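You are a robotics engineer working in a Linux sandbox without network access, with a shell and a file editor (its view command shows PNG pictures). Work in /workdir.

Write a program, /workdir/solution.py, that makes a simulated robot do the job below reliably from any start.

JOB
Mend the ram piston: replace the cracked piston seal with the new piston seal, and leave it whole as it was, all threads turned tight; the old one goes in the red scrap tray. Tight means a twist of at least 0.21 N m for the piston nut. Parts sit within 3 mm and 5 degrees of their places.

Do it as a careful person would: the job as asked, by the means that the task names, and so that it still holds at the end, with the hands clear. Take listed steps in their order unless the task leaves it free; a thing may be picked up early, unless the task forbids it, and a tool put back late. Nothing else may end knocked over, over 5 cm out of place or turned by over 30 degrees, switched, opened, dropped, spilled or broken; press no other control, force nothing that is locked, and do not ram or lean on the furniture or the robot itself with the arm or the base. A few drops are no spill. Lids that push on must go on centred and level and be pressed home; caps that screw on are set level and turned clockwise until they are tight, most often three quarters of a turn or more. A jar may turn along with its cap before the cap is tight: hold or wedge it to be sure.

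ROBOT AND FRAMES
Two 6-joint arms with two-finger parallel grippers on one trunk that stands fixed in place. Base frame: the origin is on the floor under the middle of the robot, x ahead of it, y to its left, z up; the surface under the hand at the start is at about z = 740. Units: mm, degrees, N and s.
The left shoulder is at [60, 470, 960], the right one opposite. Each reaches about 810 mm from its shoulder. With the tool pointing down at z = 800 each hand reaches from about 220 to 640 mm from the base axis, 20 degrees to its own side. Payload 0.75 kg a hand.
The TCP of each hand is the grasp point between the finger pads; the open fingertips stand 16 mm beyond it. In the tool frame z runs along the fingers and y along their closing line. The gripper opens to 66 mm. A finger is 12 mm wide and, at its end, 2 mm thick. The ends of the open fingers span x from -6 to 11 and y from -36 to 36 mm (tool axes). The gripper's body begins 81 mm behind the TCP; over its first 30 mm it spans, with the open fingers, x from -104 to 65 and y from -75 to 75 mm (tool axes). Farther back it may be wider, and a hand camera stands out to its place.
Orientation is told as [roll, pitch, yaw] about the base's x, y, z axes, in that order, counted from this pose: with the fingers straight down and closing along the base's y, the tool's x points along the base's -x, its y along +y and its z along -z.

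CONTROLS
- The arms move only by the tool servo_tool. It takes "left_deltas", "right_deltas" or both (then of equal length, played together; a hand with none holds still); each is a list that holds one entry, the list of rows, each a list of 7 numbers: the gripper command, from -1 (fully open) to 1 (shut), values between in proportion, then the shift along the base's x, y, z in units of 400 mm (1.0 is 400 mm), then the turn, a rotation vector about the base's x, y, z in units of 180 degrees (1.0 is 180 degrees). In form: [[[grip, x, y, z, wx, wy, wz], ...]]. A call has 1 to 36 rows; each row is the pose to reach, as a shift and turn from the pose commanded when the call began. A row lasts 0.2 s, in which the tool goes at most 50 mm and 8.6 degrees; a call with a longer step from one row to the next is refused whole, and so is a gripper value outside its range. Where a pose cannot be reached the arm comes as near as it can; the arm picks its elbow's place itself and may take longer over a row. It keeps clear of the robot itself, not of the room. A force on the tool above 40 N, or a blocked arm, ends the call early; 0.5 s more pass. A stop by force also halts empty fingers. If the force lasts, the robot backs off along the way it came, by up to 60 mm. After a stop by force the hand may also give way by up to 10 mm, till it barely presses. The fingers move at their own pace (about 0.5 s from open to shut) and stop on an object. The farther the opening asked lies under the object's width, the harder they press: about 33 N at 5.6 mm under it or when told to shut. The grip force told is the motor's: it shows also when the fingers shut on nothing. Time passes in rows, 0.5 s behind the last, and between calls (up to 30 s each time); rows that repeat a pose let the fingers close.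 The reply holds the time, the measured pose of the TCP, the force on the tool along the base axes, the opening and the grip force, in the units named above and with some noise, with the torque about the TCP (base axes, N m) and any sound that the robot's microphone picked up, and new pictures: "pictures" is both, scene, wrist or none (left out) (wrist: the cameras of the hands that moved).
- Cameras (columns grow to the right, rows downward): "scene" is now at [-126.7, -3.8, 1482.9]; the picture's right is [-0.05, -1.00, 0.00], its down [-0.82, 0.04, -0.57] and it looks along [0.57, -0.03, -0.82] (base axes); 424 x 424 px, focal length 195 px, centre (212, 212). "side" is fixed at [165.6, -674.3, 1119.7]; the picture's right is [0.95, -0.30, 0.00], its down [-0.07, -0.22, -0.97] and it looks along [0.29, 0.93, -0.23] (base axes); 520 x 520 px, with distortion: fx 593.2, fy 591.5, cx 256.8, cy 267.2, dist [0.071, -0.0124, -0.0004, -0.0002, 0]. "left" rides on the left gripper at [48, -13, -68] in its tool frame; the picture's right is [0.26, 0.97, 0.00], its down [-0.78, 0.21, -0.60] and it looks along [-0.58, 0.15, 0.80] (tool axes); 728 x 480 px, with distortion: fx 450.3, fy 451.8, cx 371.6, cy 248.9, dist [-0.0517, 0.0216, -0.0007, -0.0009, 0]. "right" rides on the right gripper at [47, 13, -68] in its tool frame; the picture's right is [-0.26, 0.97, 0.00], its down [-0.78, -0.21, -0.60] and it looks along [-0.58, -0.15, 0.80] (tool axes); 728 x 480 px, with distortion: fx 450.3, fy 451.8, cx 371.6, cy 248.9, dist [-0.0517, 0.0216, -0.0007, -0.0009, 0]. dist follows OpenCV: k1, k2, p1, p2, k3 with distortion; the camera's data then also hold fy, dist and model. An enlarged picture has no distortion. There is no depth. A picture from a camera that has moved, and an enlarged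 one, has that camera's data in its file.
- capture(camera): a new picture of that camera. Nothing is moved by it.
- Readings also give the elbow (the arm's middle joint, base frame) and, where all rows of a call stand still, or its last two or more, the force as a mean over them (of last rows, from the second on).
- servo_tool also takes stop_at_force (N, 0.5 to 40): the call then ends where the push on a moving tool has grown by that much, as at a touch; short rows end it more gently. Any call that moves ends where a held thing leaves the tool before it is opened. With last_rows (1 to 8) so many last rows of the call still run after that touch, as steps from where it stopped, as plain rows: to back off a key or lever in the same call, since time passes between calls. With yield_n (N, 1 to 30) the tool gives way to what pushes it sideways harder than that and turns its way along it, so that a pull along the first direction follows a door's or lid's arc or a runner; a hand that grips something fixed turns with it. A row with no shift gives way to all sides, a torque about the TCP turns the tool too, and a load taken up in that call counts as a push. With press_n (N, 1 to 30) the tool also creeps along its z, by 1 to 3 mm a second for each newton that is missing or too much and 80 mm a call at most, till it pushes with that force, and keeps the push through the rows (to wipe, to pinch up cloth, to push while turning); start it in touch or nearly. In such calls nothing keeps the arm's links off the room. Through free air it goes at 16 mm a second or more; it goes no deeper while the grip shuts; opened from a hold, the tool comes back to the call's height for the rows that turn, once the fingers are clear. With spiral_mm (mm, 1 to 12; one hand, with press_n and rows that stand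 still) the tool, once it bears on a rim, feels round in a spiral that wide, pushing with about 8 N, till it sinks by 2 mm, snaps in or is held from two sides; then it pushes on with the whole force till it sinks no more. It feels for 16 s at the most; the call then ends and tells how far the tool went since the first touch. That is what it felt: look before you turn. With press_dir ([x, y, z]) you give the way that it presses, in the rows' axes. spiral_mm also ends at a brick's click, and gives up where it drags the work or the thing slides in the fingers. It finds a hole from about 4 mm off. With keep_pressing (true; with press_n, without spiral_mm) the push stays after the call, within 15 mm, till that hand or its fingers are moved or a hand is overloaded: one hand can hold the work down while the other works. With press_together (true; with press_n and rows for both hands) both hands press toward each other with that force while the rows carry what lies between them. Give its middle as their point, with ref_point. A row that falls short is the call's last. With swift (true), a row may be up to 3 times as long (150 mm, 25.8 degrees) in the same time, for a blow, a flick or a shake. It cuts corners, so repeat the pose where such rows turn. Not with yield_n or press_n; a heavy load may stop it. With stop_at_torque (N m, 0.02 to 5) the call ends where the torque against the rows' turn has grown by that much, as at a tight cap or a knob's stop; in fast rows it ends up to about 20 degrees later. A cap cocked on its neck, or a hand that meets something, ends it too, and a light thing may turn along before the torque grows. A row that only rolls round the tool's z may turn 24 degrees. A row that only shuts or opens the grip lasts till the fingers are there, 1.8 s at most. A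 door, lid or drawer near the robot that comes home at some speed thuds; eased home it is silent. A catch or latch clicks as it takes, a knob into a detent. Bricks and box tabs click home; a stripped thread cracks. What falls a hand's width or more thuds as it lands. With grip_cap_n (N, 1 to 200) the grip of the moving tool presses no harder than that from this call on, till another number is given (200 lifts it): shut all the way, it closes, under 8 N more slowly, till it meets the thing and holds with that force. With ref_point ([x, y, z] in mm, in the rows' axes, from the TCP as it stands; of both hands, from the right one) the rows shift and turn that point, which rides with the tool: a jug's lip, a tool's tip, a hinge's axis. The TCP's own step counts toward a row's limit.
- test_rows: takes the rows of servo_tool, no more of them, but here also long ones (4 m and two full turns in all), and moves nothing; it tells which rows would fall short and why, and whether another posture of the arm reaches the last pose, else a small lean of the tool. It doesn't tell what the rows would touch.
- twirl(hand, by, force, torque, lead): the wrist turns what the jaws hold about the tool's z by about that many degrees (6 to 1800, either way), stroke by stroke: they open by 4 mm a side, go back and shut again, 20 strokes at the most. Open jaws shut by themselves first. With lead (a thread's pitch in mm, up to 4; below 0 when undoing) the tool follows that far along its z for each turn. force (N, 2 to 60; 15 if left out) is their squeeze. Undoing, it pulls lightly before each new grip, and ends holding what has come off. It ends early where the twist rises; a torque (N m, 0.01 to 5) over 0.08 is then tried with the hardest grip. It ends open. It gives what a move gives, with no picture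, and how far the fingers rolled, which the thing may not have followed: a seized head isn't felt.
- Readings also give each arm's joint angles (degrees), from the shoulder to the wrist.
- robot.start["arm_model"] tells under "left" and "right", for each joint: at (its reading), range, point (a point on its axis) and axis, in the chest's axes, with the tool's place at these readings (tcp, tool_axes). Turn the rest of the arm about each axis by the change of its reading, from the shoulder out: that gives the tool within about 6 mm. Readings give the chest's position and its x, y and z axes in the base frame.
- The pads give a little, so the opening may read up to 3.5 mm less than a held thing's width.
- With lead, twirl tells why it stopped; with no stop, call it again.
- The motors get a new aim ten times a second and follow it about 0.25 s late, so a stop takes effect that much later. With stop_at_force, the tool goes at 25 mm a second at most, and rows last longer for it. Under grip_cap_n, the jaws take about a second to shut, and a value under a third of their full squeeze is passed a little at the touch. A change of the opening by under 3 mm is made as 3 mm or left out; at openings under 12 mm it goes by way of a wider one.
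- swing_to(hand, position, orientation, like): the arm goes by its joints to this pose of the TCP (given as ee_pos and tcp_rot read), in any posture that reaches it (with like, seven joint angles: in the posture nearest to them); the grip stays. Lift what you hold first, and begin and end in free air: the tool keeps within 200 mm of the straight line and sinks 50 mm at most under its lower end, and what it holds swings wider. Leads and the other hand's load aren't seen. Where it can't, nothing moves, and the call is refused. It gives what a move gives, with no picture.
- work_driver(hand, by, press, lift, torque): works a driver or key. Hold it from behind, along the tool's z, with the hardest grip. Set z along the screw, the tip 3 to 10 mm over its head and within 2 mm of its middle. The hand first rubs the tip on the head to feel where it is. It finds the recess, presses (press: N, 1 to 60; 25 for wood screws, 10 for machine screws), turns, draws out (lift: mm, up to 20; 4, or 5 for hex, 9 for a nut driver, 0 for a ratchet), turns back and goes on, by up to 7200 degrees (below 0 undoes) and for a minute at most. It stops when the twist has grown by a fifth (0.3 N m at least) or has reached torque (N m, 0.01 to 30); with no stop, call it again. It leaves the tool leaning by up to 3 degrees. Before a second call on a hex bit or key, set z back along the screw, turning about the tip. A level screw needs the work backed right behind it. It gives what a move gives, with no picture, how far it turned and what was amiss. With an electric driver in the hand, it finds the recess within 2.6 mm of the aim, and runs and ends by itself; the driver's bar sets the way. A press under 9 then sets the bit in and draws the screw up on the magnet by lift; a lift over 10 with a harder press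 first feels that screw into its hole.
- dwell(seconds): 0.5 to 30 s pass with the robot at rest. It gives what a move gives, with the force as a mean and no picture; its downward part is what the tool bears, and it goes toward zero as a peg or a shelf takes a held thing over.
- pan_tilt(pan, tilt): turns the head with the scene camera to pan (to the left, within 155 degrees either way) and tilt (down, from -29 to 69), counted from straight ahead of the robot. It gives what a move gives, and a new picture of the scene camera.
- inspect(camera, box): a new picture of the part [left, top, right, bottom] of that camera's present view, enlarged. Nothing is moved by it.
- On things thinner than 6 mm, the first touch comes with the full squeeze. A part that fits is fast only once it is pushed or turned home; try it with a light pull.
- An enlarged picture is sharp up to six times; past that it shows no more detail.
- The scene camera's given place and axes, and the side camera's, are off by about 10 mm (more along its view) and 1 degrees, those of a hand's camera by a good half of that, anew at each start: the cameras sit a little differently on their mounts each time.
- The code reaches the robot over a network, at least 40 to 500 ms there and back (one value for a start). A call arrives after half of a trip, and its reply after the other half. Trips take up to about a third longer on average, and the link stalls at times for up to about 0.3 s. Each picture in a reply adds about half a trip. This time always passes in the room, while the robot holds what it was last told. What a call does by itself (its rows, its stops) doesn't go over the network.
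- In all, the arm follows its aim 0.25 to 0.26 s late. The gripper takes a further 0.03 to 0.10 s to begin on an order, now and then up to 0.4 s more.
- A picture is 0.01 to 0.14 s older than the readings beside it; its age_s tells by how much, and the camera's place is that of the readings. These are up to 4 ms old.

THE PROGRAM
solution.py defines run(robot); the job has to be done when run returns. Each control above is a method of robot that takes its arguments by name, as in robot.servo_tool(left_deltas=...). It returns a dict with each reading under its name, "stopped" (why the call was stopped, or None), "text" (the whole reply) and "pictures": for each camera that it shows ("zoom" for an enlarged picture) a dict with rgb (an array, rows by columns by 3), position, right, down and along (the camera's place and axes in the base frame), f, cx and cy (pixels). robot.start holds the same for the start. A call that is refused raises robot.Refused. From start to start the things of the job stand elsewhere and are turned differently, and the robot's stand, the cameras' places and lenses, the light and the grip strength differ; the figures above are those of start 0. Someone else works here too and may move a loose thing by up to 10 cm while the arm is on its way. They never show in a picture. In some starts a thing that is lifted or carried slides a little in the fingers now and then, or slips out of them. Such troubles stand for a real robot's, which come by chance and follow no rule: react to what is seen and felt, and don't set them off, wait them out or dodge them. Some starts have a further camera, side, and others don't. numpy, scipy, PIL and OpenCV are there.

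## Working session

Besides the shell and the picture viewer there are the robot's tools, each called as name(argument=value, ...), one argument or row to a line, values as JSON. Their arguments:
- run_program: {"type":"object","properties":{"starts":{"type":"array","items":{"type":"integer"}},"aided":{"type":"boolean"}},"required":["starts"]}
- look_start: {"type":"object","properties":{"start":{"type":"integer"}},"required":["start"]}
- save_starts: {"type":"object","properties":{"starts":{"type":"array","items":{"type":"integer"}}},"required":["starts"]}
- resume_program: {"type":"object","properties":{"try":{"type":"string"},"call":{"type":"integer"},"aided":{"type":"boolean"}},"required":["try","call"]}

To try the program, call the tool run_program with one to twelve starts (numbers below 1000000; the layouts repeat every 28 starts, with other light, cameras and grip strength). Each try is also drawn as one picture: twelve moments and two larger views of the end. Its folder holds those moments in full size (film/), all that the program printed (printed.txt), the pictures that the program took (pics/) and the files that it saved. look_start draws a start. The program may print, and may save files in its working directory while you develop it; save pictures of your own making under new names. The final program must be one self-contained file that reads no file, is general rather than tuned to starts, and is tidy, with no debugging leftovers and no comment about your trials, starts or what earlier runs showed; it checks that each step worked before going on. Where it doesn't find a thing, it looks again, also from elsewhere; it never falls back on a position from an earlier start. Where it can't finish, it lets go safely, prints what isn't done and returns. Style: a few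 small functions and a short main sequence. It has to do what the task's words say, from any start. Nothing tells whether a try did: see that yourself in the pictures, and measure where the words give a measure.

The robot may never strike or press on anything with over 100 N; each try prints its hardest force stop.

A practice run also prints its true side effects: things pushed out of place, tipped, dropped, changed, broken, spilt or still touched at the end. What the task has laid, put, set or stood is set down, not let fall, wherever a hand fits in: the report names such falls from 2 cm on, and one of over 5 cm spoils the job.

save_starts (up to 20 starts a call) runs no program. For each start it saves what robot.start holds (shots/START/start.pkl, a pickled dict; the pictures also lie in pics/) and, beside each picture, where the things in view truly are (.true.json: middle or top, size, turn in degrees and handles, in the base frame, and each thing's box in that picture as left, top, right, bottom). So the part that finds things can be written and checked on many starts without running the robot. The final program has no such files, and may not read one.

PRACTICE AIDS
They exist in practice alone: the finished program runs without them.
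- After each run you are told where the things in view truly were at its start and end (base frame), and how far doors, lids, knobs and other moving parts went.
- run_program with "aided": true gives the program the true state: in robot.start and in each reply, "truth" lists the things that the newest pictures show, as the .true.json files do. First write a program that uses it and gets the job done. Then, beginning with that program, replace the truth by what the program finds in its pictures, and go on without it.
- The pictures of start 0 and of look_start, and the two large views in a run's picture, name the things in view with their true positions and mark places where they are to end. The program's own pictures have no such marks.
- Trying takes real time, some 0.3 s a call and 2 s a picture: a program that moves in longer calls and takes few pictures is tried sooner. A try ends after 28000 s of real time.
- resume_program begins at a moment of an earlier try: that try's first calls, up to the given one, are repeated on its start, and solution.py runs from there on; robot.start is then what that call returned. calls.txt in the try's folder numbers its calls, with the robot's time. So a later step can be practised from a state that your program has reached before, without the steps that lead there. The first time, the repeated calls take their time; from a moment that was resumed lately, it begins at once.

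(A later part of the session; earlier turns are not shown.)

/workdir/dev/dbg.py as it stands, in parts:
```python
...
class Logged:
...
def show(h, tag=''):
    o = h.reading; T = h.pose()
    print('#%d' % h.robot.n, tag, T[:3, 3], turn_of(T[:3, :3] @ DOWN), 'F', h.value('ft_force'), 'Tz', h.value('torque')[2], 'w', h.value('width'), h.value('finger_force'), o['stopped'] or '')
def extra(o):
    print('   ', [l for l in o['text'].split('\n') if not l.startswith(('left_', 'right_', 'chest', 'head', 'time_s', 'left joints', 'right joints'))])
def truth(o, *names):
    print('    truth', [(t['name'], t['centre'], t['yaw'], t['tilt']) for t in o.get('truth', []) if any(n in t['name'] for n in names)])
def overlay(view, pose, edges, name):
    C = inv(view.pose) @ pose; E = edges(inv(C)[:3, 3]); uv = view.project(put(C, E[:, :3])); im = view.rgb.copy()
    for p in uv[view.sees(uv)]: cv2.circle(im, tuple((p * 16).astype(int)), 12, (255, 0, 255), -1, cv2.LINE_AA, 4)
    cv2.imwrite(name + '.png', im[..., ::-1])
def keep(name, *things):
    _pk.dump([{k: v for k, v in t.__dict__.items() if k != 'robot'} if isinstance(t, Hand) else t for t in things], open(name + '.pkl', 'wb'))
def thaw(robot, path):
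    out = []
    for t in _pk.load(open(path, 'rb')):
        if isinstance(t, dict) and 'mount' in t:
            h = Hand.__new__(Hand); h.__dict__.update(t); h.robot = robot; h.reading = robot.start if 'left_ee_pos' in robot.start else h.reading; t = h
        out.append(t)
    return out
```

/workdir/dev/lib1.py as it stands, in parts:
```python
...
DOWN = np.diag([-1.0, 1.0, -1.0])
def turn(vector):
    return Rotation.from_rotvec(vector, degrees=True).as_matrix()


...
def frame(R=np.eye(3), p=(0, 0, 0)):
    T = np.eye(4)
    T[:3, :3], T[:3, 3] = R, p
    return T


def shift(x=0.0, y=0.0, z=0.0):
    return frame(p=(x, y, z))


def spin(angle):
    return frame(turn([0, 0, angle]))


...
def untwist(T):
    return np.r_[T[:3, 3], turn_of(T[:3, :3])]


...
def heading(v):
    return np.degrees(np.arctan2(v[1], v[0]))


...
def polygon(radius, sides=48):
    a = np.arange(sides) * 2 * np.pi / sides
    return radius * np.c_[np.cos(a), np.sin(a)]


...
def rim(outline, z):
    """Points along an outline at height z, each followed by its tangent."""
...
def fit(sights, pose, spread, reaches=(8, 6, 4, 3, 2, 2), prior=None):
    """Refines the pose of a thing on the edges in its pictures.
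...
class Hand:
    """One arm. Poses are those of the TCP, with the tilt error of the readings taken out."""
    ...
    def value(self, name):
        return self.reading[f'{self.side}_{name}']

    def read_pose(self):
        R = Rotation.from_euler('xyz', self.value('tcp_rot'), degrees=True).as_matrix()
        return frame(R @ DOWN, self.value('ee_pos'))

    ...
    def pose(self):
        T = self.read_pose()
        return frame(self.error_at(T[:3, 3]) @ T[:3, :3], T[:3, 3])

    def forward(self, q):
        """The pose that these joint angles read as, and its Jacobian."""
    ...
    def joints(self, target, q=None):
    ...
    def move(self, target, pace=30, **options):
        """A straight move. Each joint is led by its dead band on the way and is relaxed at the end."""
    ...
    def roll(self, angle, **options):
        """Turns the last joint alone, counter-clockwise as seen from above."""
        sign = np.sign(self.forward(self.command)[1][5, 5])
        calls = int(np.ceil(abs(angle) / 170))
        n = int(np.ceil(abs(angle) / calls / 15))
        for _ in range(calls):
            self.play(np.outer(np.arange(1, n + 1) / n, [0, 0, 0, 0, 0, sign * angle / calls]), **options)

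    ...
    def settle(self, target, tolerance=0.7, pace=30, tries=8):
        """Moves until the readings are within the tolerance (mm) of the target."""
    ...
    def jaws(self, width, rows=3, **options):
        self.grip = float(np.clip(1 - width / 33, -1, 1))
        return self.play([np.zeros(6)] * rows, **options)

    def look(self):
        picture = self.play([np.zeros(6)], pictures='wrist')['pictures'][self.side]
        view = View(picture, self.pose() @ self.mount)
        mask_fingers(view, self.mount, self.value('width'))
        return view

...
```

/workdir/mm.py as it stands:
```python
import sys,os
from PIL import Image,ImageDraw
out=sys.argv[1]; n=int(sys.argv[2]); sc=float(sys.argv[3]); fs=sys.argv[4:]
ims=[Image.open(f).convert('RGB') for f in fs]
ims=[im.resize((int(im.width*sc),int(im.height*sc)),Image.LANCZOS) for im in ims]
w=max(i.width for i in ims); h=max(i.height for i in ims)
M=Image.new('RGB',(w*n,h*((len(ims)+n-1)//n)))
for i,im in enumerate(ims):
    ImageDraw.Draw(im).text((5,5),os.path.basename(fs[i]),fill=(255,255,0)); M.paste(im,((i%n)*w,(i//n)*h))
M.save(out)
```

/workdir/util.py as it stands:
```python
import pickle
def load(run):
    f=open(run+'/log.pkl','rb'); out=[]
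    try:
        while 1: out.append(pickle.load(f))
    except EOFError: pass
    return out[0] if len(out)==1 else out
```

View /tmp/a.png

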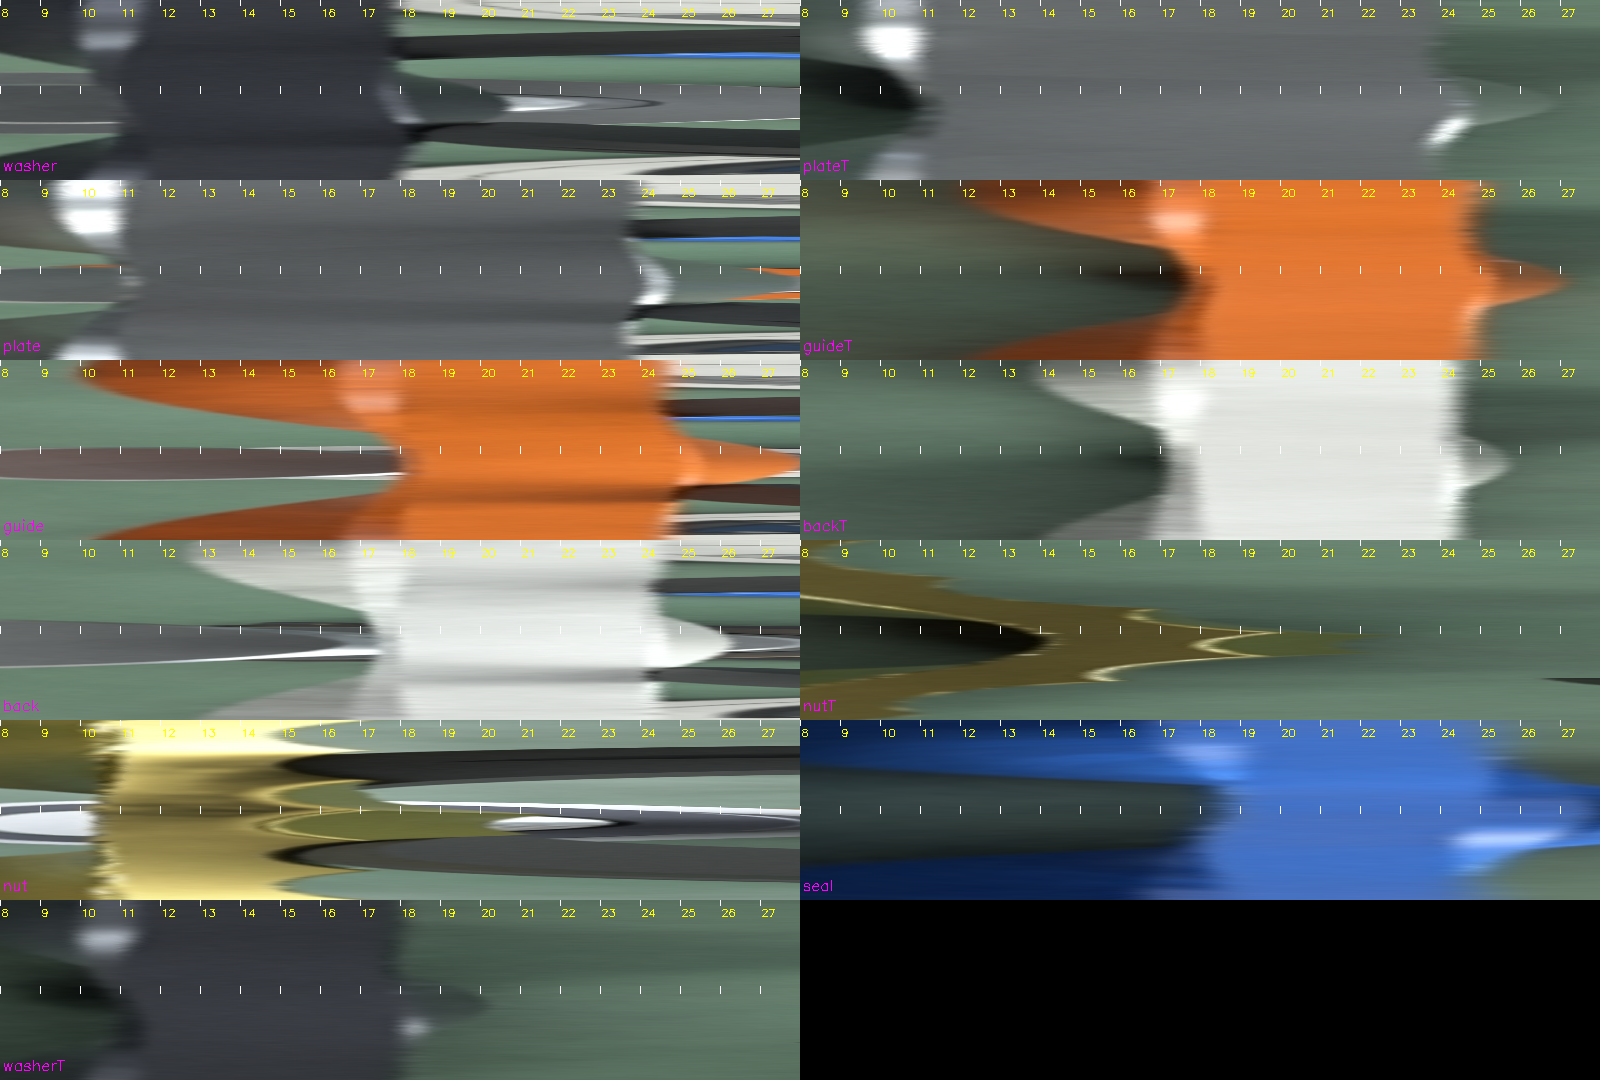

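```bash
cd /workdir && cat > m4.py <<'EOF'
exec(open('dev/lib1.py').read()); exec(open('dev/dbg.py').read())
import util, pickle
logs=util.load('runs/008_start0')
class Rb: start=logs[0]
L=Hand(Rb,'left')
def series(log,C):
    out=[]
    for n,k,o in log[1:]:
        if n=='swing_to': C=frame(Rotation.from_euler('xyz',k['orientation'],degrees=True).as_matrix()@DOWN,k['position'])
        if n=='servo_tool' and 'left_deltas' in k and C is not None:
            r=np.array(k['left_deltas'][0][-1]); C=frame(turn(r[4:]*180)@C[:3,:3],C[:3,3]+r[1:4]*400)
        if o.get('stopped'): C=None
        if C is None or 'left_ee_pos' not in o: continue
        L.reading=o; q=L.joints(L.read_pose()); c=L.joints(C,q); T,J=L.forward(q)
        tau=(J[:3]*180/np.pi/1000).T@np.array(L.value('ft_force'))+J[3:].T@np.array(L.value('torque'))
        out.append((q,c-q,tau,T[:3,3],L.value('width'),L.value('finger_force')))
    return out
S=series(logs,frame(DOWN,logs[0]['left_ee_pos']))+series(util.load('runs/010_start0'),None)
q,d,tau,p=[np.array([s[i] for s in S]) for i in range(4)]
print(len(S))
near=norm(p[:,:2]-[460,185],axis=1)<30
for j in range(6):
    A=np.c_[tau[near,j],np.ones(near.sum())]; x=np.linalg.lstsq(A,d[near,j],rcond=None)[0]
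    print(j,x,'res',(A@x-d[near,j]).std(),'std',d[near,j].std(),'tau std',tau[near,j].std())
for i in range(0,len(S),4): print(p[i].round(),d[i],tau[i],S[i][4])
EOF
python3 m4.py
```

```text
160
0 [-0.14 -0.01] res 0.11549861333383012 std 0.12233732625470112 tau std 0.2860576610809137
1 [-0.13 -1.12] res 0.3101342570517607 std 0.35428405302145477 tau std 1.3667003675799614
2 [-0.12 -0.2 ] res 0.49571850604194967 std 0.5163043249363475 tau std 1.1789967715087057
3 [-0.32  0.03] res 0.1053424572055561 std 0.11543752197514565 tau std 0.14756707418173637
4 [-0.35 -0.56] res 0.5912479041776401 std 0.6359253304270579 tau std 0.6632710892000395
5 [-4.42  0.  ] res 0.22388382139878119 std 0.3031935945255218 tau std 0.04629289580214702
[ 325.  265. 1108.] [-0.05 -0.74  0.84  0.14 -1.22 -0.02] [-0.19 -0.17 -0.09 -0.05  0.04 -0.01] 66.0
[377. 183. 997.] [-0.01 -0.52 -0.09  0.12 -1.22  0.12] [-0.29  0.68  1.67 -0.21  0.83  0.01] 66.0
[410. 179. 979.] [-0.11 -0.85  0.23  0.09 -1.4  -0.17] [-0.03  0.6   1.69 -0.07  0.98  0.03] 66.0
[459. 187. 945.] [ 0.04 -0.67 -0.37 -0.09 -1.09 -0.04] [-0.09  0.61  1.32  0.01  0.81  0.07] 66.0
[459. 186. 944.] [-0.09 -0.81  0.36  0.12 -1.13 -0.34] [ 0.19  0.77  0.8   0.16  0.26 -0.01] 66.0
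[460. 186. 945.] [-0.09 -1.    0.42  0.19 -0.87 -0.21] [ 0.09 -0.41 -1.53  0.05 -1.04  0.02] 66.0
[460. 186. 925.] [-0.05 -0.87  0.2  -0.05 -0.71 -0.04] [ 0.04 -1.14 -2.11  0.06 -1.14  0.  ] 50.0
[460. 186. 922.] [ 0.12 -1.06  0.06 -0.02 -0.92  0.08] [-0.24  0.31 -0.31 -0.09 -0.41 -0.05] 50.0
[463. 185. 925.] [ 0.02 -1.13  0.29  0.47 -0.27  0.54] [ 0.23 -0.44 -0.64 -0.3  -0.45 -0.11] 29.0
[460. 188. 926.] [ 0.24 -1.27  0.64  0.13 -1.79  0.38] [ 0.09 -0.48 -0.7   0.1  -0.3   0.03] 50.0
[460. 185. 925.] [ 0.09 -1.23  0.34  0.11 -1.    0.25] [ 0.07  0.06 -0.29 -0.02 -0.26 -0.06] 50.0
[460. 187. 926.] [ 0.27 -1.66 -0.67  0.1   0.2   0.41] [-0.41  6.08  2.44 -0.2  -0.83 -0.05] 29.0
[459. 185. 925.] [ 0.11 -1.13  0.32 -0.02 -1.   -0.81] [-0.48  0.49 -0.11 -0.16 -0.4   0.04] 50.0
[460. 185. 926.] [-0.01 -0.71  0.04  0.02 -0.99 -0.1 ] [-0.16  0.13  0.48 -0.02  0.38  0.03] 50.0
[460. 187. 927.] [ 0.09 -1.34 -0.58  0.13 -0.3   0.06] [ 0.11  5.33  2.74 -0.03 -0.3  -0.04] 29.0
[460. 186. 926.] [ 0.08 -0.73  0.11 -0.06 -1.1  -0.7 ] [-0.33  0.15  0.64 -0.11  0.47  0.04] 50.0
[460. 186. 926.] [-0.15 -1.03  0.12  0.01 -1.14 -0.01] [0.45 1.41 1.27 0.13 0.29 0.01] 50.0
[462. 186. 927.] [-0.05 -1.02  0.3   0.34 -0.5   0.38] [-0.05 -0.59 -1.57 -0.26 -0.96 -0.13] 29.0
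[460. 187. 928.] [ 0.02 -1.18  0.69  0.22 -1.53  0.14] [ 0.01 -0.08 -0.02  0.01  0.07 -0.01] 50.0
[459. 186. 927.] [-0.05 -1.11  0.2   0.25 -0.85 -0.09] [-0.09 -0.26 -1.3  -0.09 -0.88  0.01] 29.0
[441. 185. 964.] [ 0.16 -2.15  0.3  -0.18 -0.12  0.43] [ 0.1  -0.45 -2.59  0.08 -2.   -0.04] 65.8
[457. 186. 961.] [-0.13 -0.83 -0.48  0.01 -0.16 -0.38] [-0.03 -0.38 -0.31 -0.05 -0.02  0.04] 65.8
[464. 185. 940.] [ 0.11 -1.29 -0.52 -0.05  0.19 -0.05] [-0.32 -0.49 -1.83 -0.1  -1.29  0.04] 65.8
[462. 186. 892.] [-0.08 -0.83 -0.76  0.05 -0.07 -0.11] [0.18 0.82 1.7  0.11 0.94 0.03] 65.8
[465. 185. 892.] [-0.01 -1.38 -0.55 -0.02  0.34  0.11] [-0.15 -0.73 -2.21  0.01 -1.4  -0.  ] 65.8
[461. 187. 903.] [ 0.06 -1.22 -1.06 -0.03  0.21  0.28] [ 0.18  0.72  0.29  0.11 -0.14 -0.04] 48.8
[302. 249. 957.] [ 0.1  -0.42 -0.36  0.02 -0.25 -0.03] [-0.11 -0.08 -0.14 -0.08 -0.15 -0.03] 48.8
[300. 250. 759.] [-0.32  0.55 -0.38  0.04 -1.13 -0.24] [ 0.32 -4.22  0.18  0.07  1.64  0.02] 48.8
[301. 250. 961.] [ 0.1  -0.62 -0.54  0.02 -0.14  0.14] [-0.28  0.65  0.57 -0.14  0.08 -0.02] 65.8
[464. 185. 941.] [-0.15 -1.37 -0.53 -0.13  0.38  0.08] [ 0.2  -0.49 -1.96  0.12 -1.36  0.03] 65.8
[463. 187. 883.] [-0.01 -1.11 -0.64  0.08  0.07  0.1 ] [ 0.15 -0.17 -0.31  0.05 -0.14  0.  ] 65.8
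[463. 186. 891.] [ 0.06 -1.37 -0.56  0.04 -0.23  0.06] [-0.34  1.21  1.28 -0.22  0.43 -0.05] 48.0
[463. 186. 914.] [ 0.04 -1.23 -0.92  0.16  0.15  0.02] [-0.89  0.51 -0.04 -0.33 -0.23 -0.04] 48.0
[300. 171. 765.] [-0.02 -0.96 -0.4  -0.2  -0.07  0.03] [ 0.11 -0.   -0.21  0.05 -0.08 -0.03] 48.0
[299. 170. 790.] [ 0.06 -0.9  -0.73 -0.06  0.03  0.05] [-0.11  0.48  1.15 -0.08  0.48 -0.04] 66.0
[463. 185. 941.] [ 0.05 -1.4  -0.69  0.14  0.13  0.02] [-0.09  0.95 -0.03 -0.03 -0.51 -0.05] 66.0
[462. 186. 873.] [-0.16 -1.15 -0.39  0.   -0.2  -0.03] [-0.09 -0.1  -0.52 -0.04 -0.32  0.01] 66.0
[463. 186. 872.] [-0.16 -1.01 -0.86  0.08  0.37  0.15] [-0.06 -0.54 -1.38 -0.05 -0.78 -0.09] 50.0
[462. 186. 876.] [-0.18 -1.84 -0.94 -0.06  0.77 -0.21] [ 0.3   2.88  0.25  0.2  -1.19  0.03] 49.5
[462. 186. 902.] [-0.22 -1.92 -0.43  0.02  0.06 -0.17] [-0.38  2.32  0.26 -0.14 -0.95 -0.01] 49.5
```

```bash
cd /workdir && cat > dev/e7.py <<'EOF'

def zoom(robot, box=(225, 215, 315, 305)):
    robot.inspect(camera='side', box=list(box))

def tube_edges(r, b, h, sides=48):
    O, B = polygon(r, sides), polygon(b)
    c = 0.5 if sides == 48 else 0.2
    top, foot, mouth, exit_ = rim(O, h - c), rim(O, c), rim(B, h - 0.8), rim(B, 0.8)
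    def edges(eye):
        def facing(E): return ((eye[:2] - E[:, :2]) * E[:, 4:2:-1] * [1, -1]).sum(1) > 0
        def through(E, z): return norm(E[:, :2] + (eye[:2] - E[:, :2]) * (z - E[0, 2]) / (eye[2] - E[0, 2]), axis=1) < b - 0.2
        return np.r_[top[~facing(top) | (sides == 6)], foot[facing(foot)], mouth[facing(mouth)], exit_[through(exit_, h - 0.8)]]
    return edges

def run(robot):
    robot = Logged(robot); L, W = thaw(robot, '/workdir/runs/010_start0/after_bac.pkl')
    L.reading = robot.dwell(seconds=0.5); show(L, 'start'); L.look(); print([(t['name'], t['centre']) for t in L.reading['truth']])
    nut = tube_edges(17.2, 10.4, 14, 6)
    L.jaws(50); L.move(frame(DOWN, (440, 330, 960))); L.settle(frame(DOWN, (460, 330, 795)), 2)
    v = L.look(); P, q = fit([(v, nut)], shift(460, 331, 740), [8, 8, 4, 1, 1, 5], (20, 14, 10, 8, 6, 4, 3, 2, 2)); print('nut', untwist(P), q); overlay(v, P, nut, 'nut1')
    P = frame(turn([0, 0, heading(P[:3, 0])]), P[:3, 3])
    L.settle(P @ frame(DOWN, (0, 0, 19)), pace=10); show(L, 'at nut'); L.jaws(0); show(L, 'shut'); H = inv(L.pose()) @ P
    L.move(shift(z=15) @ L.pose(), 5); v = L.look(); P, q = fit([(v, nut)], L.pose() @ H, [2, 2, 2, 3, 3, 3]); H = inv(L.pose()) @ P; print('H', untwist(frame(DOWN) @ H), q); overlay(v, P, nut, 'nut2')
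    L.move(frame(DOWN, (460, 330, 960))); L.move(W @ frame(DOWN, (0, 0, 215))); L.roll(130)
    L.settle(W @ spin(130) @ shift(z=177) @ inv(H), pace=10); show(L, 'over rod'); truth(L.look() and L.reading, 'nut'); zoom(robot)
    L.move(W @ spin(130) @ shift(z=168) @ inv(H), 2); show(L, 'down'); truth(L.look() and L.reading, 'nut')
    L.move(shift(z=-4) @ L.pose(), 2); show(L, 'pressed'); truth(L.look() and L.reading, 'nut'); zoom(robot)
    keep('on', L, W, H)
    for k in range(2):
        L.roll(-150); show(L, 'half'); L.roll(-150, pictures='wrist'); show(L, 'rolled'); truth(L.reading, 'nut'); extra(L.reading)
        z = L.pose()[2, 3]; L.move(shift(z=4) @ L.pose()); L.jaws(50); show(L, 'open'); L.roll(300); show(L, 'back')
        if k == 1: break
        L.settle(W @ spin(130) @ frame(DOWN, (0, 0, z - W[2, 3]))); L.jaws(0); show(L, 'shut'); L.move(shift(z=-4) @ L.pose(), 2); show(L, 'pressed')
    L.jaws(66); L.move(shift(z=20) @ L.pose()); L.roll(-130)
    L.settle(W @ frame(DOWN, (3.5, 0, 200)), 1.5); L.look(); zoom(robot)
    L.settle(W @ frame(DOWN, (3.5, 0, 131.5)), 1.0, pace=10); L.jaws(0); show(L, 'seal'); keep('seal', L, W)
    for k in range(16):
        L.move(shift(z=5) @ L.pose(), 2.5, pictures='wrist'); show(L, 'pull'); truth(L.reading, 'cracked', 'body', 'nut'); extra(L.reading)
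        if k > 3: zoom(robot)
        if L.reading['stopped'] or L.pose()[2, 3] > 950: break
    keep('end', L, W)
EOF
cat dev/lib1.py dev/dbg.py dev/e7.py > solution.py
```

```text
(no output)
```

resume_program(
  try="010_start0",
  call=246,
  aided=true,
)

```text
start 0: the program crashed; ended at 428 s after 2 calls; force stops 0; side effects: none; picture: runs/011_start0/film.png
truly, at the start (base frame, mm): piston body middle [460.0, 180.0, 854.0], turned -90.0 degrees; guide ring middle [460.0, 180.0, 842.0], turned -90.0 degrees; back-up ring middle [460.0, 180.0, 850.0], turned -90.0 degrees; new piston seal middle [544.0, 334.0, 746.0], turned -79.0 degrees; back-up ring middle [460.0, 180.0, 869.0], turned -90.0 degrees; guide ring middle [460.0, 180.0, 878.0], turned -90.0 degrees; piston end plate middle [460.0, 180.0, 888.0], turned -90.0 degrees; thrust washer middle [460.0, 180.0, 898.0], turned -90.0 degrees; piston nut middle [460.0, 180.0, 909.0], turned -90.0 degrees; cracked piston seal middle [460.0, 180.0, 860.0], turned -90.0 degrees; scrap top [460.0, -105.0, 744.0], turned -90.0 degrees; red scrap tray middle [460.0, -105.0, 757.0], turned -90.0 degrees
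truly, at the end (base frame, mm): piston body middle [460.0, 180.0, 854.0], turned -88.0 degrees; guide ring middle [460.0, 180.0, 842.0], turned -88.0 degrees; back-up ring middle [460.0, 180.0, 850.0], turned -88.0 degrees; new piston seal middle [544.0, 334.0, 746.0], turned -79.0 degrees; back-up ring middle [295.0, 162.0, 743.0], turned -88.0 degrees; guide ring middle [296.0, 244.0, 745.0], turned -88.0 degrees; piston end plate middle [299.0, 323.0, 746.0], turned -96.0 degrees; thrust washer middle [378.0, 326.0, 744.0], turned -92.0 degrees; piston nut middle [459.0, 327.0, 747.0], turned -150.0 degrees; cracked piston seal middle [460.0, 180.0, 860.0], turned -88.0 degrees; scrap top [460.0, -105.0, 744.0], turned -90.0 degrees; red scrap tray middle [460.0, -105.0, 757.0], turned -90.0 degrees; leaflet middle [723.0, 238.0, 873.0], turned -89.0 degrees
#1 start [298.3 169.3 961.3] [ 0.    0.02 -0.03] F [-2.4, 2.3, -1.7] Tz 0.01 w 66.0 0.1 
Traceback (most recent call last):
  File "solution.py", line 386, in run
    L.reading = robot.dwell(seconds=0.5); show(L, 'start'); L.look(); print([(t['name'], t['centre']) for t in L.reading['truth']])
                                                                                         ~^^^^^^^^^^
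KeyError: 'centre'
```

```bash
cd /workdir; cat runs/011_start0/printed.txt | grep -v '^    \[\]' | cut -c1-330 | head -45; ls runs/011_start0/pics | grep zoom.png | tr '\n' ' '
```

```text
#1 start [298.3 169.3 961.3] [ 0.    0.02 -0.03] F [-2.4, 2.3, -1.7] Tz 0.01 w 66.0 0.1 
Traceback (most recent call last):
  File "solution.py", line 386, in run
    L.reading = robot.dwell(seconds=0.5); show(L, 'start'); L.look(); print([(t['name'], t['centre']) for t in L.reading['truth']])
                                                                                         ~^^^^^^^^^^
KeyError: 'centre'
```

```bash
cd /workdir && sed -i "s/(t\['name'\], t\['centre'\]) for t in L.reading\['truth'\]/(t['name'], t.get('centre')) for t in L.reading['truth']/" dev/e7.py && sed -i "s/t\['centre'\], t\['yaw'\], t\['tilt'\]/t.get('centre'), t.get('yaw'), t.get('tilt')/" dev/dbg.py && cat dev/lib1.py dev/dbg.py dev/e7.py > solution.py
```

```text
(no output)
```

resume_program(
  try="010_start0",
  call=246,
  aided=true,
)

```text
start 0: the program ran to its end; ended at 559 s after 86 calls; force stops 0; side effects: rp worn is still touched; picture: runs/012_start0/film.png
truly, at the start (base frame, mm): piston body middle [460.0, 180.0, 854.0], turned -90.0 degrees; guide ring middle [460.0, 180.0, 842.0], turned -90.0 degrees; back-up ring middle [460.0, 180.0, 850.0], turned -90.0 degrees; new piston seal middle [544.0, 334.0, 746.0], turned -79.0 degrees; back-up ring middle [460.0, 180.0, 869.0], turned -90.0 degrees; guide ring middle [460.0, 180.0, 878.0], turned -90.0 degrees; piston end plate middle [460.0, 180.0, 888.0], turned -90.0 degrees; thrust washer middle [460.0, 180.0, 898.0], turned -90.0 degrees; piston nut middle [460.0, 180.0, 909.0], turned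 -90.0 degrees; cracked piston seal middle [460.0, 180.0, 860.0], turned -90.0 degrees; scrap top [460.0, -105.0, 744.0], turned -90.0 degrees; red scrap tray middle [460.0, -105.0, 757.0], turned -90.0 degrees
truly, at the end (base frame, mm): piston body middle [460.0, 180.0, 877.0], turned -88.0 degrees; guide ring middle [460.0, 180.0, 866.0], turned -88.0 degrees; back-up ring middle [460.0, 180.0, 874.0], turned -88.0 degrees; new piston seal middle [544.0, 334.0, 746.0], turned -79.0 degrees; back-up ring middle [295.0, 162.0, 743.0], turned -88.0 degrees; guide ring middle [296.0, 244.0, 745.0], turned -88.0 degrees; piston end plate middle [299.0, 323.0, 746.0], turned -96.0 degrees; thrust washer middle [378.0, 326.0, 744.0], turned -92.0 degrees; piston nut middle [460.0, 180.0, 913.0], turned 100.0 degrees; cracked piston seal middle [459.0, 181.0, 901.0], turned -88.0 degrees; scrap top [460.0, -105.0, 744.0], turned -90.0 degrees; leaflet middle [723.0, 238.0, 873.0], turned -89.0 degrees; red scrap tray middle [460.0, -105.0, 757.0], turned -90.0 degrees
, [460.0, 180.0, 913.0], 100.0, 0), ('cracked piston seal', [459.0, 180.0, 881.0], -88.0, 1)]
    []
#69 pull [462.4 186.1 897.5] [ 0.44  0.87 -0.81] F [2.2, -2.2, -11.3] Tz 0.03 w 49.5 33.1 
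    truth [('piston body', [460.0, 180.0, 877.0], -88.0, 0), ('piston nut', [460.0, 180.0, 913.0], 100.0, 0), ('cracked piston seal', [459.0, 181.0, 884.0], -88.0, 1)]
    []
#71 pull [462.3 186.2 900. ] [ 0.64  1.17 -0.81] F [7.0, -4.4, -14.2] Tz 0.01 w 49.5 32.7 
    truth [('piston body', [460.0, 180.0, 877.0], -88.0, 0), ('piston nut', [460.0, 180.0, 913.0], 100.0, 0), ('cracked piston seal', [459.0, 181.0, 887.0], -88.0, 1)]
    []
#73 pull [462.2 186.2 901.6] [ 0.64  1.17 -0.81] F [5.2, -4.8, -18.5] Tz 0.03 w 49.5 33.4 
    truth [('piston body', [460.0, 180.0, 877.0], -88.0, 0), ('piston nut', [460.0, 180.0, 913.0], 100.0, 0), ('cracked piston seal', [459.0, 181.0, 888.0], -88.0, 1)]
    []
#75 pull [462.3 186.1 904.7] [ 0.84  1.37 -0.82] F [6.1, -4.4, -17.3] Tz -0.05 w 49.5 33.1 
    truth [('piston body', [460.0, 180.0, 877.0], -88.0, 0), ('piston nut', [460.0, 180.0, 913.0], 100.0, 0), ('cracked piston seal', [459.0, 181.0, 891.0], -88.0, 1)]
    []
#77 pull [462.1 186.1 907.1] [ 0.94  1.47 -0.72] F [10.8, -7.9, -18.4] Tz 0.04 w 49.5 33.1 
    truth [('piston body', [460.0, 180.0, 877.0], -88.0, 0), ('piston nut', [460.0, 180.0, 913.0], 100.0, 0), ('cracked piston seal', [459.0, 181.0, 894.0], -88.0, 2)]
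    []
#79 pull [462.3 186.  909.8] [ 1.05  1.57 -0.82] F [8.7, -6.5, -20.6] Tz 0.05 w 49.5 32.9 
    truth [('piston body', [460.0, 180.0, 877.0], -88.0, 0), ('piston nut', [460.0, 180.0, 913.0], 100.0, 0), ('cracked piston seal', [459.0, 181.0, 896.0], -88.0, 2)]
    []
#81 pull [462.3 186.1 912.8] [ 1.13  1.67 -0.62] F [9.8, -7.2, -20.5] Tz 0.06 w 49.5 33.5 
    truth [('piston body', [460.0, 180.0, 877.0], -88.0, 0), ('piston nut', [460.0, 180.0, 913.0], 100.0, 0), ('cracked piston seal', [459.0, 181.0, 899.0], -88.0, 2)]
    []
#83 pull [461.9 186.1 915.3] [ 1.24  1.87 -0.73] F [10.6, -7.8, -25.7] Tz 0.02 w 49.5 32.6 
    truth [('piston body', [460.0, 180.0, 877.0], -88.0, 0), ('piston nut', [460.0, 180.0, 913.0], 100.0, 0), ('cracked piston seal', [459.0, 181.0, 901.0], -88.0, 3)]
    []
#85 pull [460.6 185.9 918.5] [ 1.44  2.16 -0.84] F [11.3, -7.8, -26.8] Tz -0.03 w 49.5 32.9 
    truth [('piston body', [460.0, 180.0, 877.0], -88.0, 0), ('piston nut', [460.0, 180.0, 913.0], 100.0, 0), ('cracked piston seal', [459.0, 181.0, 901.0], -88.0, 3)]
    []
```

```bash
cd /workdir; cat runs/012_start0/printed.txt | grep -v '^    \[\]' | cut -c1-230 | head -32; ls runs/012_start0/pics | grep zoom.png | tr '\n' ' '
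```

```text
#1 start [298.3 169.3 961.3] [ 0.    0.02 -0.03] F [-2.4, 2.3, -1.7] Tz 0.01 w 66.0 0.1 
[('piston body', [460.0, 180.0, 854.0]), ('guide ring', [460.0, 180.0, 842.0]), ('back-up ring', [460.0, 180.0, 850.0]), ('new piston seal', [544.0, 334.0, 746.0]), ('back-up ring', [295.0, 162.0, 743.0]), ('guide ring', [296.0, 2
nut [459.1  330.75 739.1   -0.35   1.47  -0.15] 0.9626168224299065
#11 at nut [458.5 330.8 757.8] [-0.01  0.06 -0.19] F [2.1, 0.1, -2.3] Tz -0.04 w 50.0 0.1 
#12 shut [458.5 330.7 757.9] [-0.01  0.06 -0.19] F [-0.1, 0.1, 0.3] Tz -0.04 w 29.0 32.6 
H [  0.42   0.14 -17.66   0.05   1.57   0.15] 0.9285714285714286
#23 over rod [460.  185.4 935.5] [  2.11  -0.92 128.69] F [0.7, -0.4, -1.3] Tz 0.04 w 29.0 33.5 
    truth [('piston nut', [458.0, 181.0, 924.0], -21.0, 1)]
#26 down [461.7 184.4 930.1] [  1.32  -0.8  129.07] F [2.0, -1.3, 0.6] Tz -0.02 w 29.0 32.8 
    truth [('piston nut', [460.0, 179.0, 918.0], -20.0, 1)]
#28 pressed [461.8 184.9 927.2] [  1.21  -0.74 129.17] F [-1.2, 0.3, 0.6] Tz -0.03 w 29.0 33.0 
    truth [('piston nut', [460.0, 180.0, 915.0], -20.0, 0)]
#31 half [460.4 185.8 926.5] [  1.18   1.03 -20.37] F [-2.8, 1.2, -0.5] Tz 0.1 w 29.0 32.6 
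#32 rolled [462.3 185.7 926. ] [  -0.5     1.77 -170.11] F [-0.4, 0.2, -0.6] Tz 0.08 w 29.0 33.3 
    truth [('piston nut', [460.0, 180.0, 914.0], 40.0, 0)]
#34 open [461.7 185.7 925.6] [  -0.94    1.77 -170.62] F [-2.6, 0.9, -1.4] Tz -0.03 w 50.0 0.1 
#36 back [461.7 186.2 927.5] [  1.39  -1.01 128.57] F [0.8, 0.2, -0.2] Tz -0.08 w 50.0 0.1 
#42 shut [460.9 186.  926.3] [ -0.3   -0.18 128.82] F [-1.0, 1.5, 0.3] Tz 0.01 w 29.0 33.3 
#43 pressed [461.  185.9 926.3] [ -0.3   -0.18 128.82] F [-3.3, 2.2, 2.0] Tz -0.02 w 29.0 33.2 
#44 half [461.3 185.6 925.6] [ -0.28  -0.34 -20.39] F [3.5, -1.9, 4.5] Tz 0.07 w 29.0 33.0 
#45 rolled [460.7 185.8 925.1] [  -0.     -0.59 -170.12] F [-4.7, 3.3, 0.1] Tz 0.12 w 29.0 32.7 
    truth [('piston nut', [460.0, 180.0, 913.0], 101.0, 0)]
#47 open [460.8 186.8 925.3] [  -0.04    0.07 -170.92] F [-2.3, 1.9, -0.7] Tz 0.03 w 50.0 0.2 
#49 back [461.1 186.4 926.7] [  0.04  -0.09 128.43] F [-2.5, 1.8, -0.9] Tz -0.05 w 50.0 0.0 
#58 seal [463.1 185.3 873.1] [-0.07  0.07 -0.81] F [0.1, -0.4, 2.5] Tz -0.06 w 49.5 32.4 
#59 pull [462.9 185.7 873.3] [ 0.04  0.17 -0.81] F [3.7, -3.5, -1.9] Tz 0.0 w 49.5 32.9 
    truth [('piston body', [460.0, 180.0, 854.0], -88.0, 0), ('piston nut', [460.0, 180.0, 913.0], 100.0, 0), ('cracked piston seal', [460.0, 180.0, 860.0], -88.0, 0)]
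#60 pull [463.1 185.8 876.4] [ 0.24  0.37 -0.81] F [-1.1, 0.2, -5.9] Tz 0.03 w 49.5 32.9 
    truth [('piston body', [460.0, 180.0, 857.0], -88.0, 0), ('piston nut', [460.0, 180.0, 913.0], 100.0, 0), ('cracked piston seal', [460.0, 180.0, 863.0], -88.0, 0)]
#61 pull [463.  185.5 878.5] [ 0.23  0.57 -0.71] F [3.7, -3.0, -5.0] Tz -0.1 w 49.5 32.8 
    truth [('piston body', [460.0, 180.0, 859.0], -88.0, 0), ('piston nut', [460.0, 180.0, 913.0], 100.0, 0), ('cracked piston seal', [460.0, 180.0, 865.0], -88.0, 1)]
#62 pull [462.9 185.8 879.8] [ 0.33  0.67 -0.71] F [4.5, -4.2, -6.7] Tz 0.02 w 49.5 32.8 
318_zoom.png 324_zoom.png 350_zoom.png 360_zoom.png 362_zoom.png 364_zoom.png 366_zoom.png 368_zoom.png 370_zoom.png 372_zoom.png 374_zoom.png 377_zoom.png 379_zoom.png 381_zoom.png 383_zoom.png 
```

```bash
cd /workdir && p=runs/012_start0/pics; sed -n '40,200p' runs/012_start0/printed.txt | grep -A1 'pull' | cut -c1-200 | head -24;  python3 mm.py /tmp/a.png 3 0.9 $p/350_zoom.png $p/368_zoom.png $p/372_zoom.png $p/377_zoom.png $p/381_zoom.png $p/383_zoom.png; ls $p | grep left.png | tail -3
```

```text
#63 pull [462.7 185.9 884.3] [ 0.44  0.77 -0.71] F [1.7, -1.5, -7.6] Tz 0.03 w 49.5 33.5 
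    truth [('piston body', [460.0, 180.0, 865.0], -88.0, 0), ('piston nut', [460.0, 180.0, 913.0], 100.0, 0), ('cracked piston seal', [460.0, 180.0, 871.0], -88.0, 1)]
--
#65 pull [462.4 185.9 889.5] [ 0.44  0.87 -0.71] F [1.8, -2.1, -7.8] Tz 0.06 w 49.5 33.0 
    truth [('piston body', [460.0, 180.0, 870.0], -88.0, 0), ('piston nut', [460.0, 180.0, 913.0], 100.0, 0), ('cracked piston seal', [459.0, 180.0, 876.0], -88.0, 1)]
--
#67 pull [462.8 185.6 893.7] [ 0.54  1.07 -0.71] F [7.6, -6.5, -4.9] Tz 0.05 w 49.5 33.3 
    truth [('piston body', [460.0, 180.0, 874.0], -88.0, 0), ('piston nut', [460.0, 180.0, 913.0], 100.0, 0), ('cracked piston seal', [459.0, 180.0, 881.0], -88.0, 1)]
--
#69 pull [462.4 186.1 897.5] [ 0.44  0.87 -0.81] F [2.2, -2.2, -11.3] Tz 0.03 w 49.5 33.1 
    truth [('piston body', [460.0, 180.0, 877.0], -88.0, 0), ('piston nut', [460.0, 180.0, 913.0], 100.0, 0), ('cracked piston seal', [459.0, 181.0, 884.0], -88.0, 1)]
--
#71 pull [462.3 186.2 900. ] [ 0.64  1.17 -0.81] F [7.0, -4.4, -14.2] Tz 0.01 w 49.5 32.7 
    truth [('piston body', [460.0, 180.0, 877.0], -88.0, 0), ('piston nut', [460.0, 180.0, 913.0], 100.0, 0), ('cracked piston seal', [459.0, 181.0, 887.0], -88.0, 1)]
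--
#73 pull [462.2 186.2 901.6] [ 0.64  1.17 -0.81] F [5.2, -4.8, -18.5] Tz 0.03 w 49.5 33.4 
    truth [('piston body', [460.0, 180.0, 877.0], -88.0, 0), ('piston nut', [460.0, 180.0, 913.0], 100.0, 0), ('cracked piston seal', [459.0, 181.0, 888.0], -88.0, 1)]
--
#75 pull [462.3 186.1 904.7] [ 0.84  1.37 -0.82] F [6.1, -4.4, -17.3] Tz -0.05 w 49.5 33.1 
    truth [('piston body', [460.0, 180.0, 877.0], -88.0, 0), ('piston nut', [460.0, 180.0, 913.0], 100.0, 0), ('cracked piston seal', [459.0, 181.0, 891.0], -88.0, 1)]
--
#77 pull [462.1 186.1 907.1] [ 0.94  1.47 -0.72] F [10.8, -7.9, -18.4] Tz 0.04 w 49.5 33.1 
    truth [('piston body', [460.0, 180.0, 877.0], -88.0, 0), ('piston nut', [460.0, 180.0, 913.0], 100.0, 0), ('cracked piston seal', [459.0, 181.0, 894.0], -88.0, 2)]
--
378_left.png
380_left.png
382_left.png
```

View /tmp/a.png

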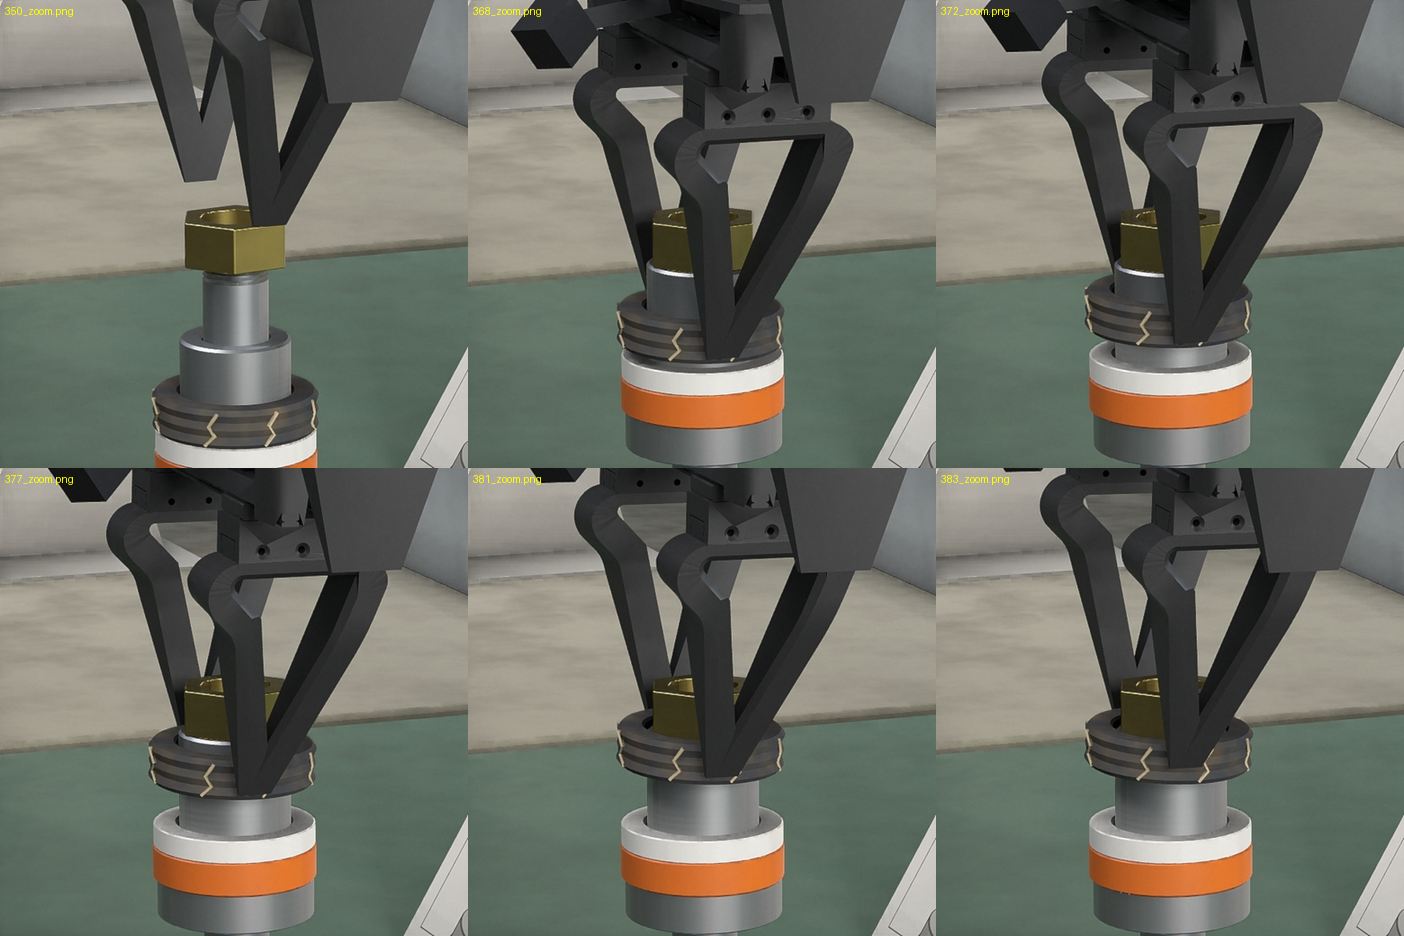

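```bash
cd /workdir && cat > dev/e8.py <<'EOF'

def zoom(robot, box=(225, 215, 315, 305)):
    robot.inspect(camera='side', box=list(box))

def run(robot):
    robot = Logged(robot); L, W = thaw(robot, '/workdir/runs/012_start0/seal.pkl')
    L.reading = robot.dwell(seconds=0.5); show(L, 'start')
    base = L.command.copy(); z0 = L.pose()[2, 3]
    for top in (33, 40, 50):
        for z in np.arange(6, top + 1, 4):
            L.move(W @ frame(DOWN, (3.5, 0, z0 - W[2, 3] + z)), 3, pictures='wrist'); show(L, 'pull'); truth(L.reading, 'cracked', 'body')
            if L.value('ft_force')[2] < -25: break
        L.move(shift(z=-28) @ L.pose(), 4, pictures='wrist'); show(L, 'lowered'); truth(L.reading, 'cracked', 'body')
        L.jaws(66, pictures='wrist'); show(L, 'open'); truth(L.reading, 'cracked', 'body'); zoom(robot)
        zs = [t['centre'][2] for t in L.reading['truth'] if 'cracked' in t['name']][0]
        L.settle(W @ frame(DOWN, (3.5, 0, zs - 740 + 11.5)), 0.8, pace=10); L.jaws(0); show(L, 'seal'); z0 = L.pose()[2, 3] - (zs - 860)
EOF
cat dev/lib1.py dev/dbg.py dev/e8.py > solution.py
```

```text
(no output)
```

resume_program(
  try="012_start0",
  call=304,
  aided=true,
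)

```text
start 0: the program ran to its end; ended at 619 s after 53 calls; force stops 0; side effects: rp worn is still touched; picture: runs/013_start0/film.png
truly, at the start (base frame, mm): piston body middle [460.0, 180.0, 854.0], turned -90.0 degrees; guide ring middle [460.0, 180.0, 842.0], turned -90.0 degrees; back-up ring middle [460.0, 180.0, 850.0], turned -90.0 degrees; new piston seal middle [544.0, 334.0, 746.0], turned -79.0 degrees; back-up ring middle [460.0, 180.0, 869.0], turned -90.0 degrees; guide ring middle [460.0, 180.0, 878.0], turned -90.0 degrees; piston end plate middle [460.0, 180.0, 888.0], turned -90.0 degrees; thrust washer middle [460.0, 180.0, 898.0], turned -90.0 degrees; piston nut middle [460.0, 180.0, 909.0], turned -90.0 degrees; cracked piston seal middle [460.0, 180.0, 860.0], turned -90.0 degrees; scrap top [460.0, -105.0, 744.0], turned -90.0 degrees; red scrap tray middle [460.0, -105.0, 757.0], turned -90.0 degrees
truly, at the end (base frame, mm): piston body middle [460.0, 180.0, 854.0], turned -87.0 degrees; guide ring middle [460.0, 179.0, 842.0], turned -88.0 degrees; back-up ring middle [460.0, 180.0, 851.0], turned -90.0 degrees; new piston seal middle [544.0, 334.0, 746.0], turned -79.0 degrees; back-up ring middle [295.0, 162.0, 743.0], turned -88.0 degrees; guide ring middle [296.0, 244.0, 745.0], turned -88.0 degrees; piston end plate middle [299.0, 323.0, 746.0], turned -96.0 degrees; thrust washer middle [378.0, 326.0, 744.0], turned -92.0 degrees; piston nut middle [460.0, 180.0, 913.0], turned 100.0 degrees; cracked piston seal middle [460.0, 180.0, 878.0], turned -87.0 degrees; scrap top [460.0, -105.0, 744.0], turned -90.0 degrees; leaflet middle [723.0, 238.0, 873.0], turned -89.0 degrees; red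 scrap tray middle [460.0, -105.0, 757.0], turned -90.0 degrees
'piston body', [460.0, 180.0, 854.0], -87.0, 0), ('cracked piston seal', [460.0, 180.0, 871.0], -87.0, 0)]
#34 pull [462.9 185.8 887.8] [ 0.13  0.07 -0.71] F [-2.2, 2.4, -4.7] Tz 0.05 w 49.5 32.7 
    truth [('piston body', [460.0, 180.0, 856.0], -87.0, 0), ('cracked piston seal', [459.0, 180.0, 874.0], -87.0, 0)]
#35 pull [462.9 185.7 893.3] [ 0.24  0.57 -0.81] F [-0.3, 1.7, -4.2] Tz 0.05 w 49.5 33.2 
    truth [('piston body', [460.0, 180.0, 861.0], -88.0, 0), ('cracked piston seal', [459.0, 180.0, 879.0], -87.0, 0)]
#36 pull [462.7 185.8 894. ] [ 0.34  0.57 -0.91] F [0.7, -0.2, -4.8] Tz -0.02 w 49.5 32.9 
    truth [('piston body', [460.0, 180.0, 862.0], -88.0, 0), ('cracked piston seal', [459.0, 180.0, 880.0], -87.0, 0)]
#37 pull [462.8 185.9 902.5] [ 0.13  0.17 -0.61] F [4.9, -2.9, -5.0] Tz -0.03 w 49.5 33.2 
    truth [('piston body', [460.0, 180.0, 871.0], -87.0, 0), ('cracked piston seal', [459.0, 180.0, 889.0], -87.0, 0)]
#38 pull [462.7 185.9 906.9] [ 0.03 -0.03 -0.71] F [3.3, -1.0, -6.8] Tz 0.04 w 49.5 33.1 
    truth [('piston body', [460.0, 180.0, 875.0], -87.0, 1), ('cracked piston seal', [459.0, 180.0, 893.0], -87.0, 0)]
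#39 pull [462.7 185.9 909.4] [ 0.23  0.17 -0.71] F [0.4, 1.0, -11.7] Tz 0.03 w 49.5 33.0 
    truth [('piston body', [460.0, 180.0, 877.0], -87.0, 0), ('cracked piston seal', [459.0, 180.0, 895.0], -87.0, 0)]
#40 pull [462.4 185.9 912.2] [ 0.44  0.37 -0.81] F [2.4, -0.5, -14.3] Tz 0.04 w 49.5 33.1 
    truth [('piston body', [460.0, 180.0, 877.0], -87.0, 0), ('cracked piston seal', [459.0, 180.0, 898.0], -87.0, 0)]
#41 pull [462.5 185.9 914.4] [ 0.35  0.57 -1.01] F [1.1, 0.6, -19.3] Tz 0.09 w 49.5 32.6 
    truth [('piston body', [460.0, 180.0, 877.0], -87.0, 0), ('cracked piston seal', [459.0, 180.0, 900.0], -87.0, 1)]
#42 pull [462.5 186.  915.7] [ 0.45  0.57 -1.01] F [6.3, -3.6, -21.3] Tz 0.0 w 49.5 33.7 
    truth [('piston body', [460.0, 180.0, 877.0], -87.0, 0), ('cracked piston seal', [459.0, 180.0, 901.0], -87.0, 3)]
#43 lowered [463.4 185.4 908.2] [-0.06 -0.13 -1.01] F [0.5, 1.2, -2.0] Tz -0.05 w 49.5 33.3 
    truth [('piston body', [460.0, 180.0, 870.0], -87.0, 0), ('cracked piston seal', [460.0, 180.0, 894.0], -87.0, 2)]
#44 open [465.4 182.9 908.2] [-0.56 -0.92 -1.11] F [1.3, -0.1, -2.2] Tz 0.06 w 65.5 0.0 
    truth [('piston body', [460.0, 180.0, 854.0], -88.0, 0), ('cracked piston seal', [459.0, 180.0, 878.0], -88.0, 2)]
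#53 seal [463.2 185.6 890.6] [-0.07  0.07 -0.71] F [3.7, -1.3, 2.6] Tz 0.03 w 49.5 32.8
```

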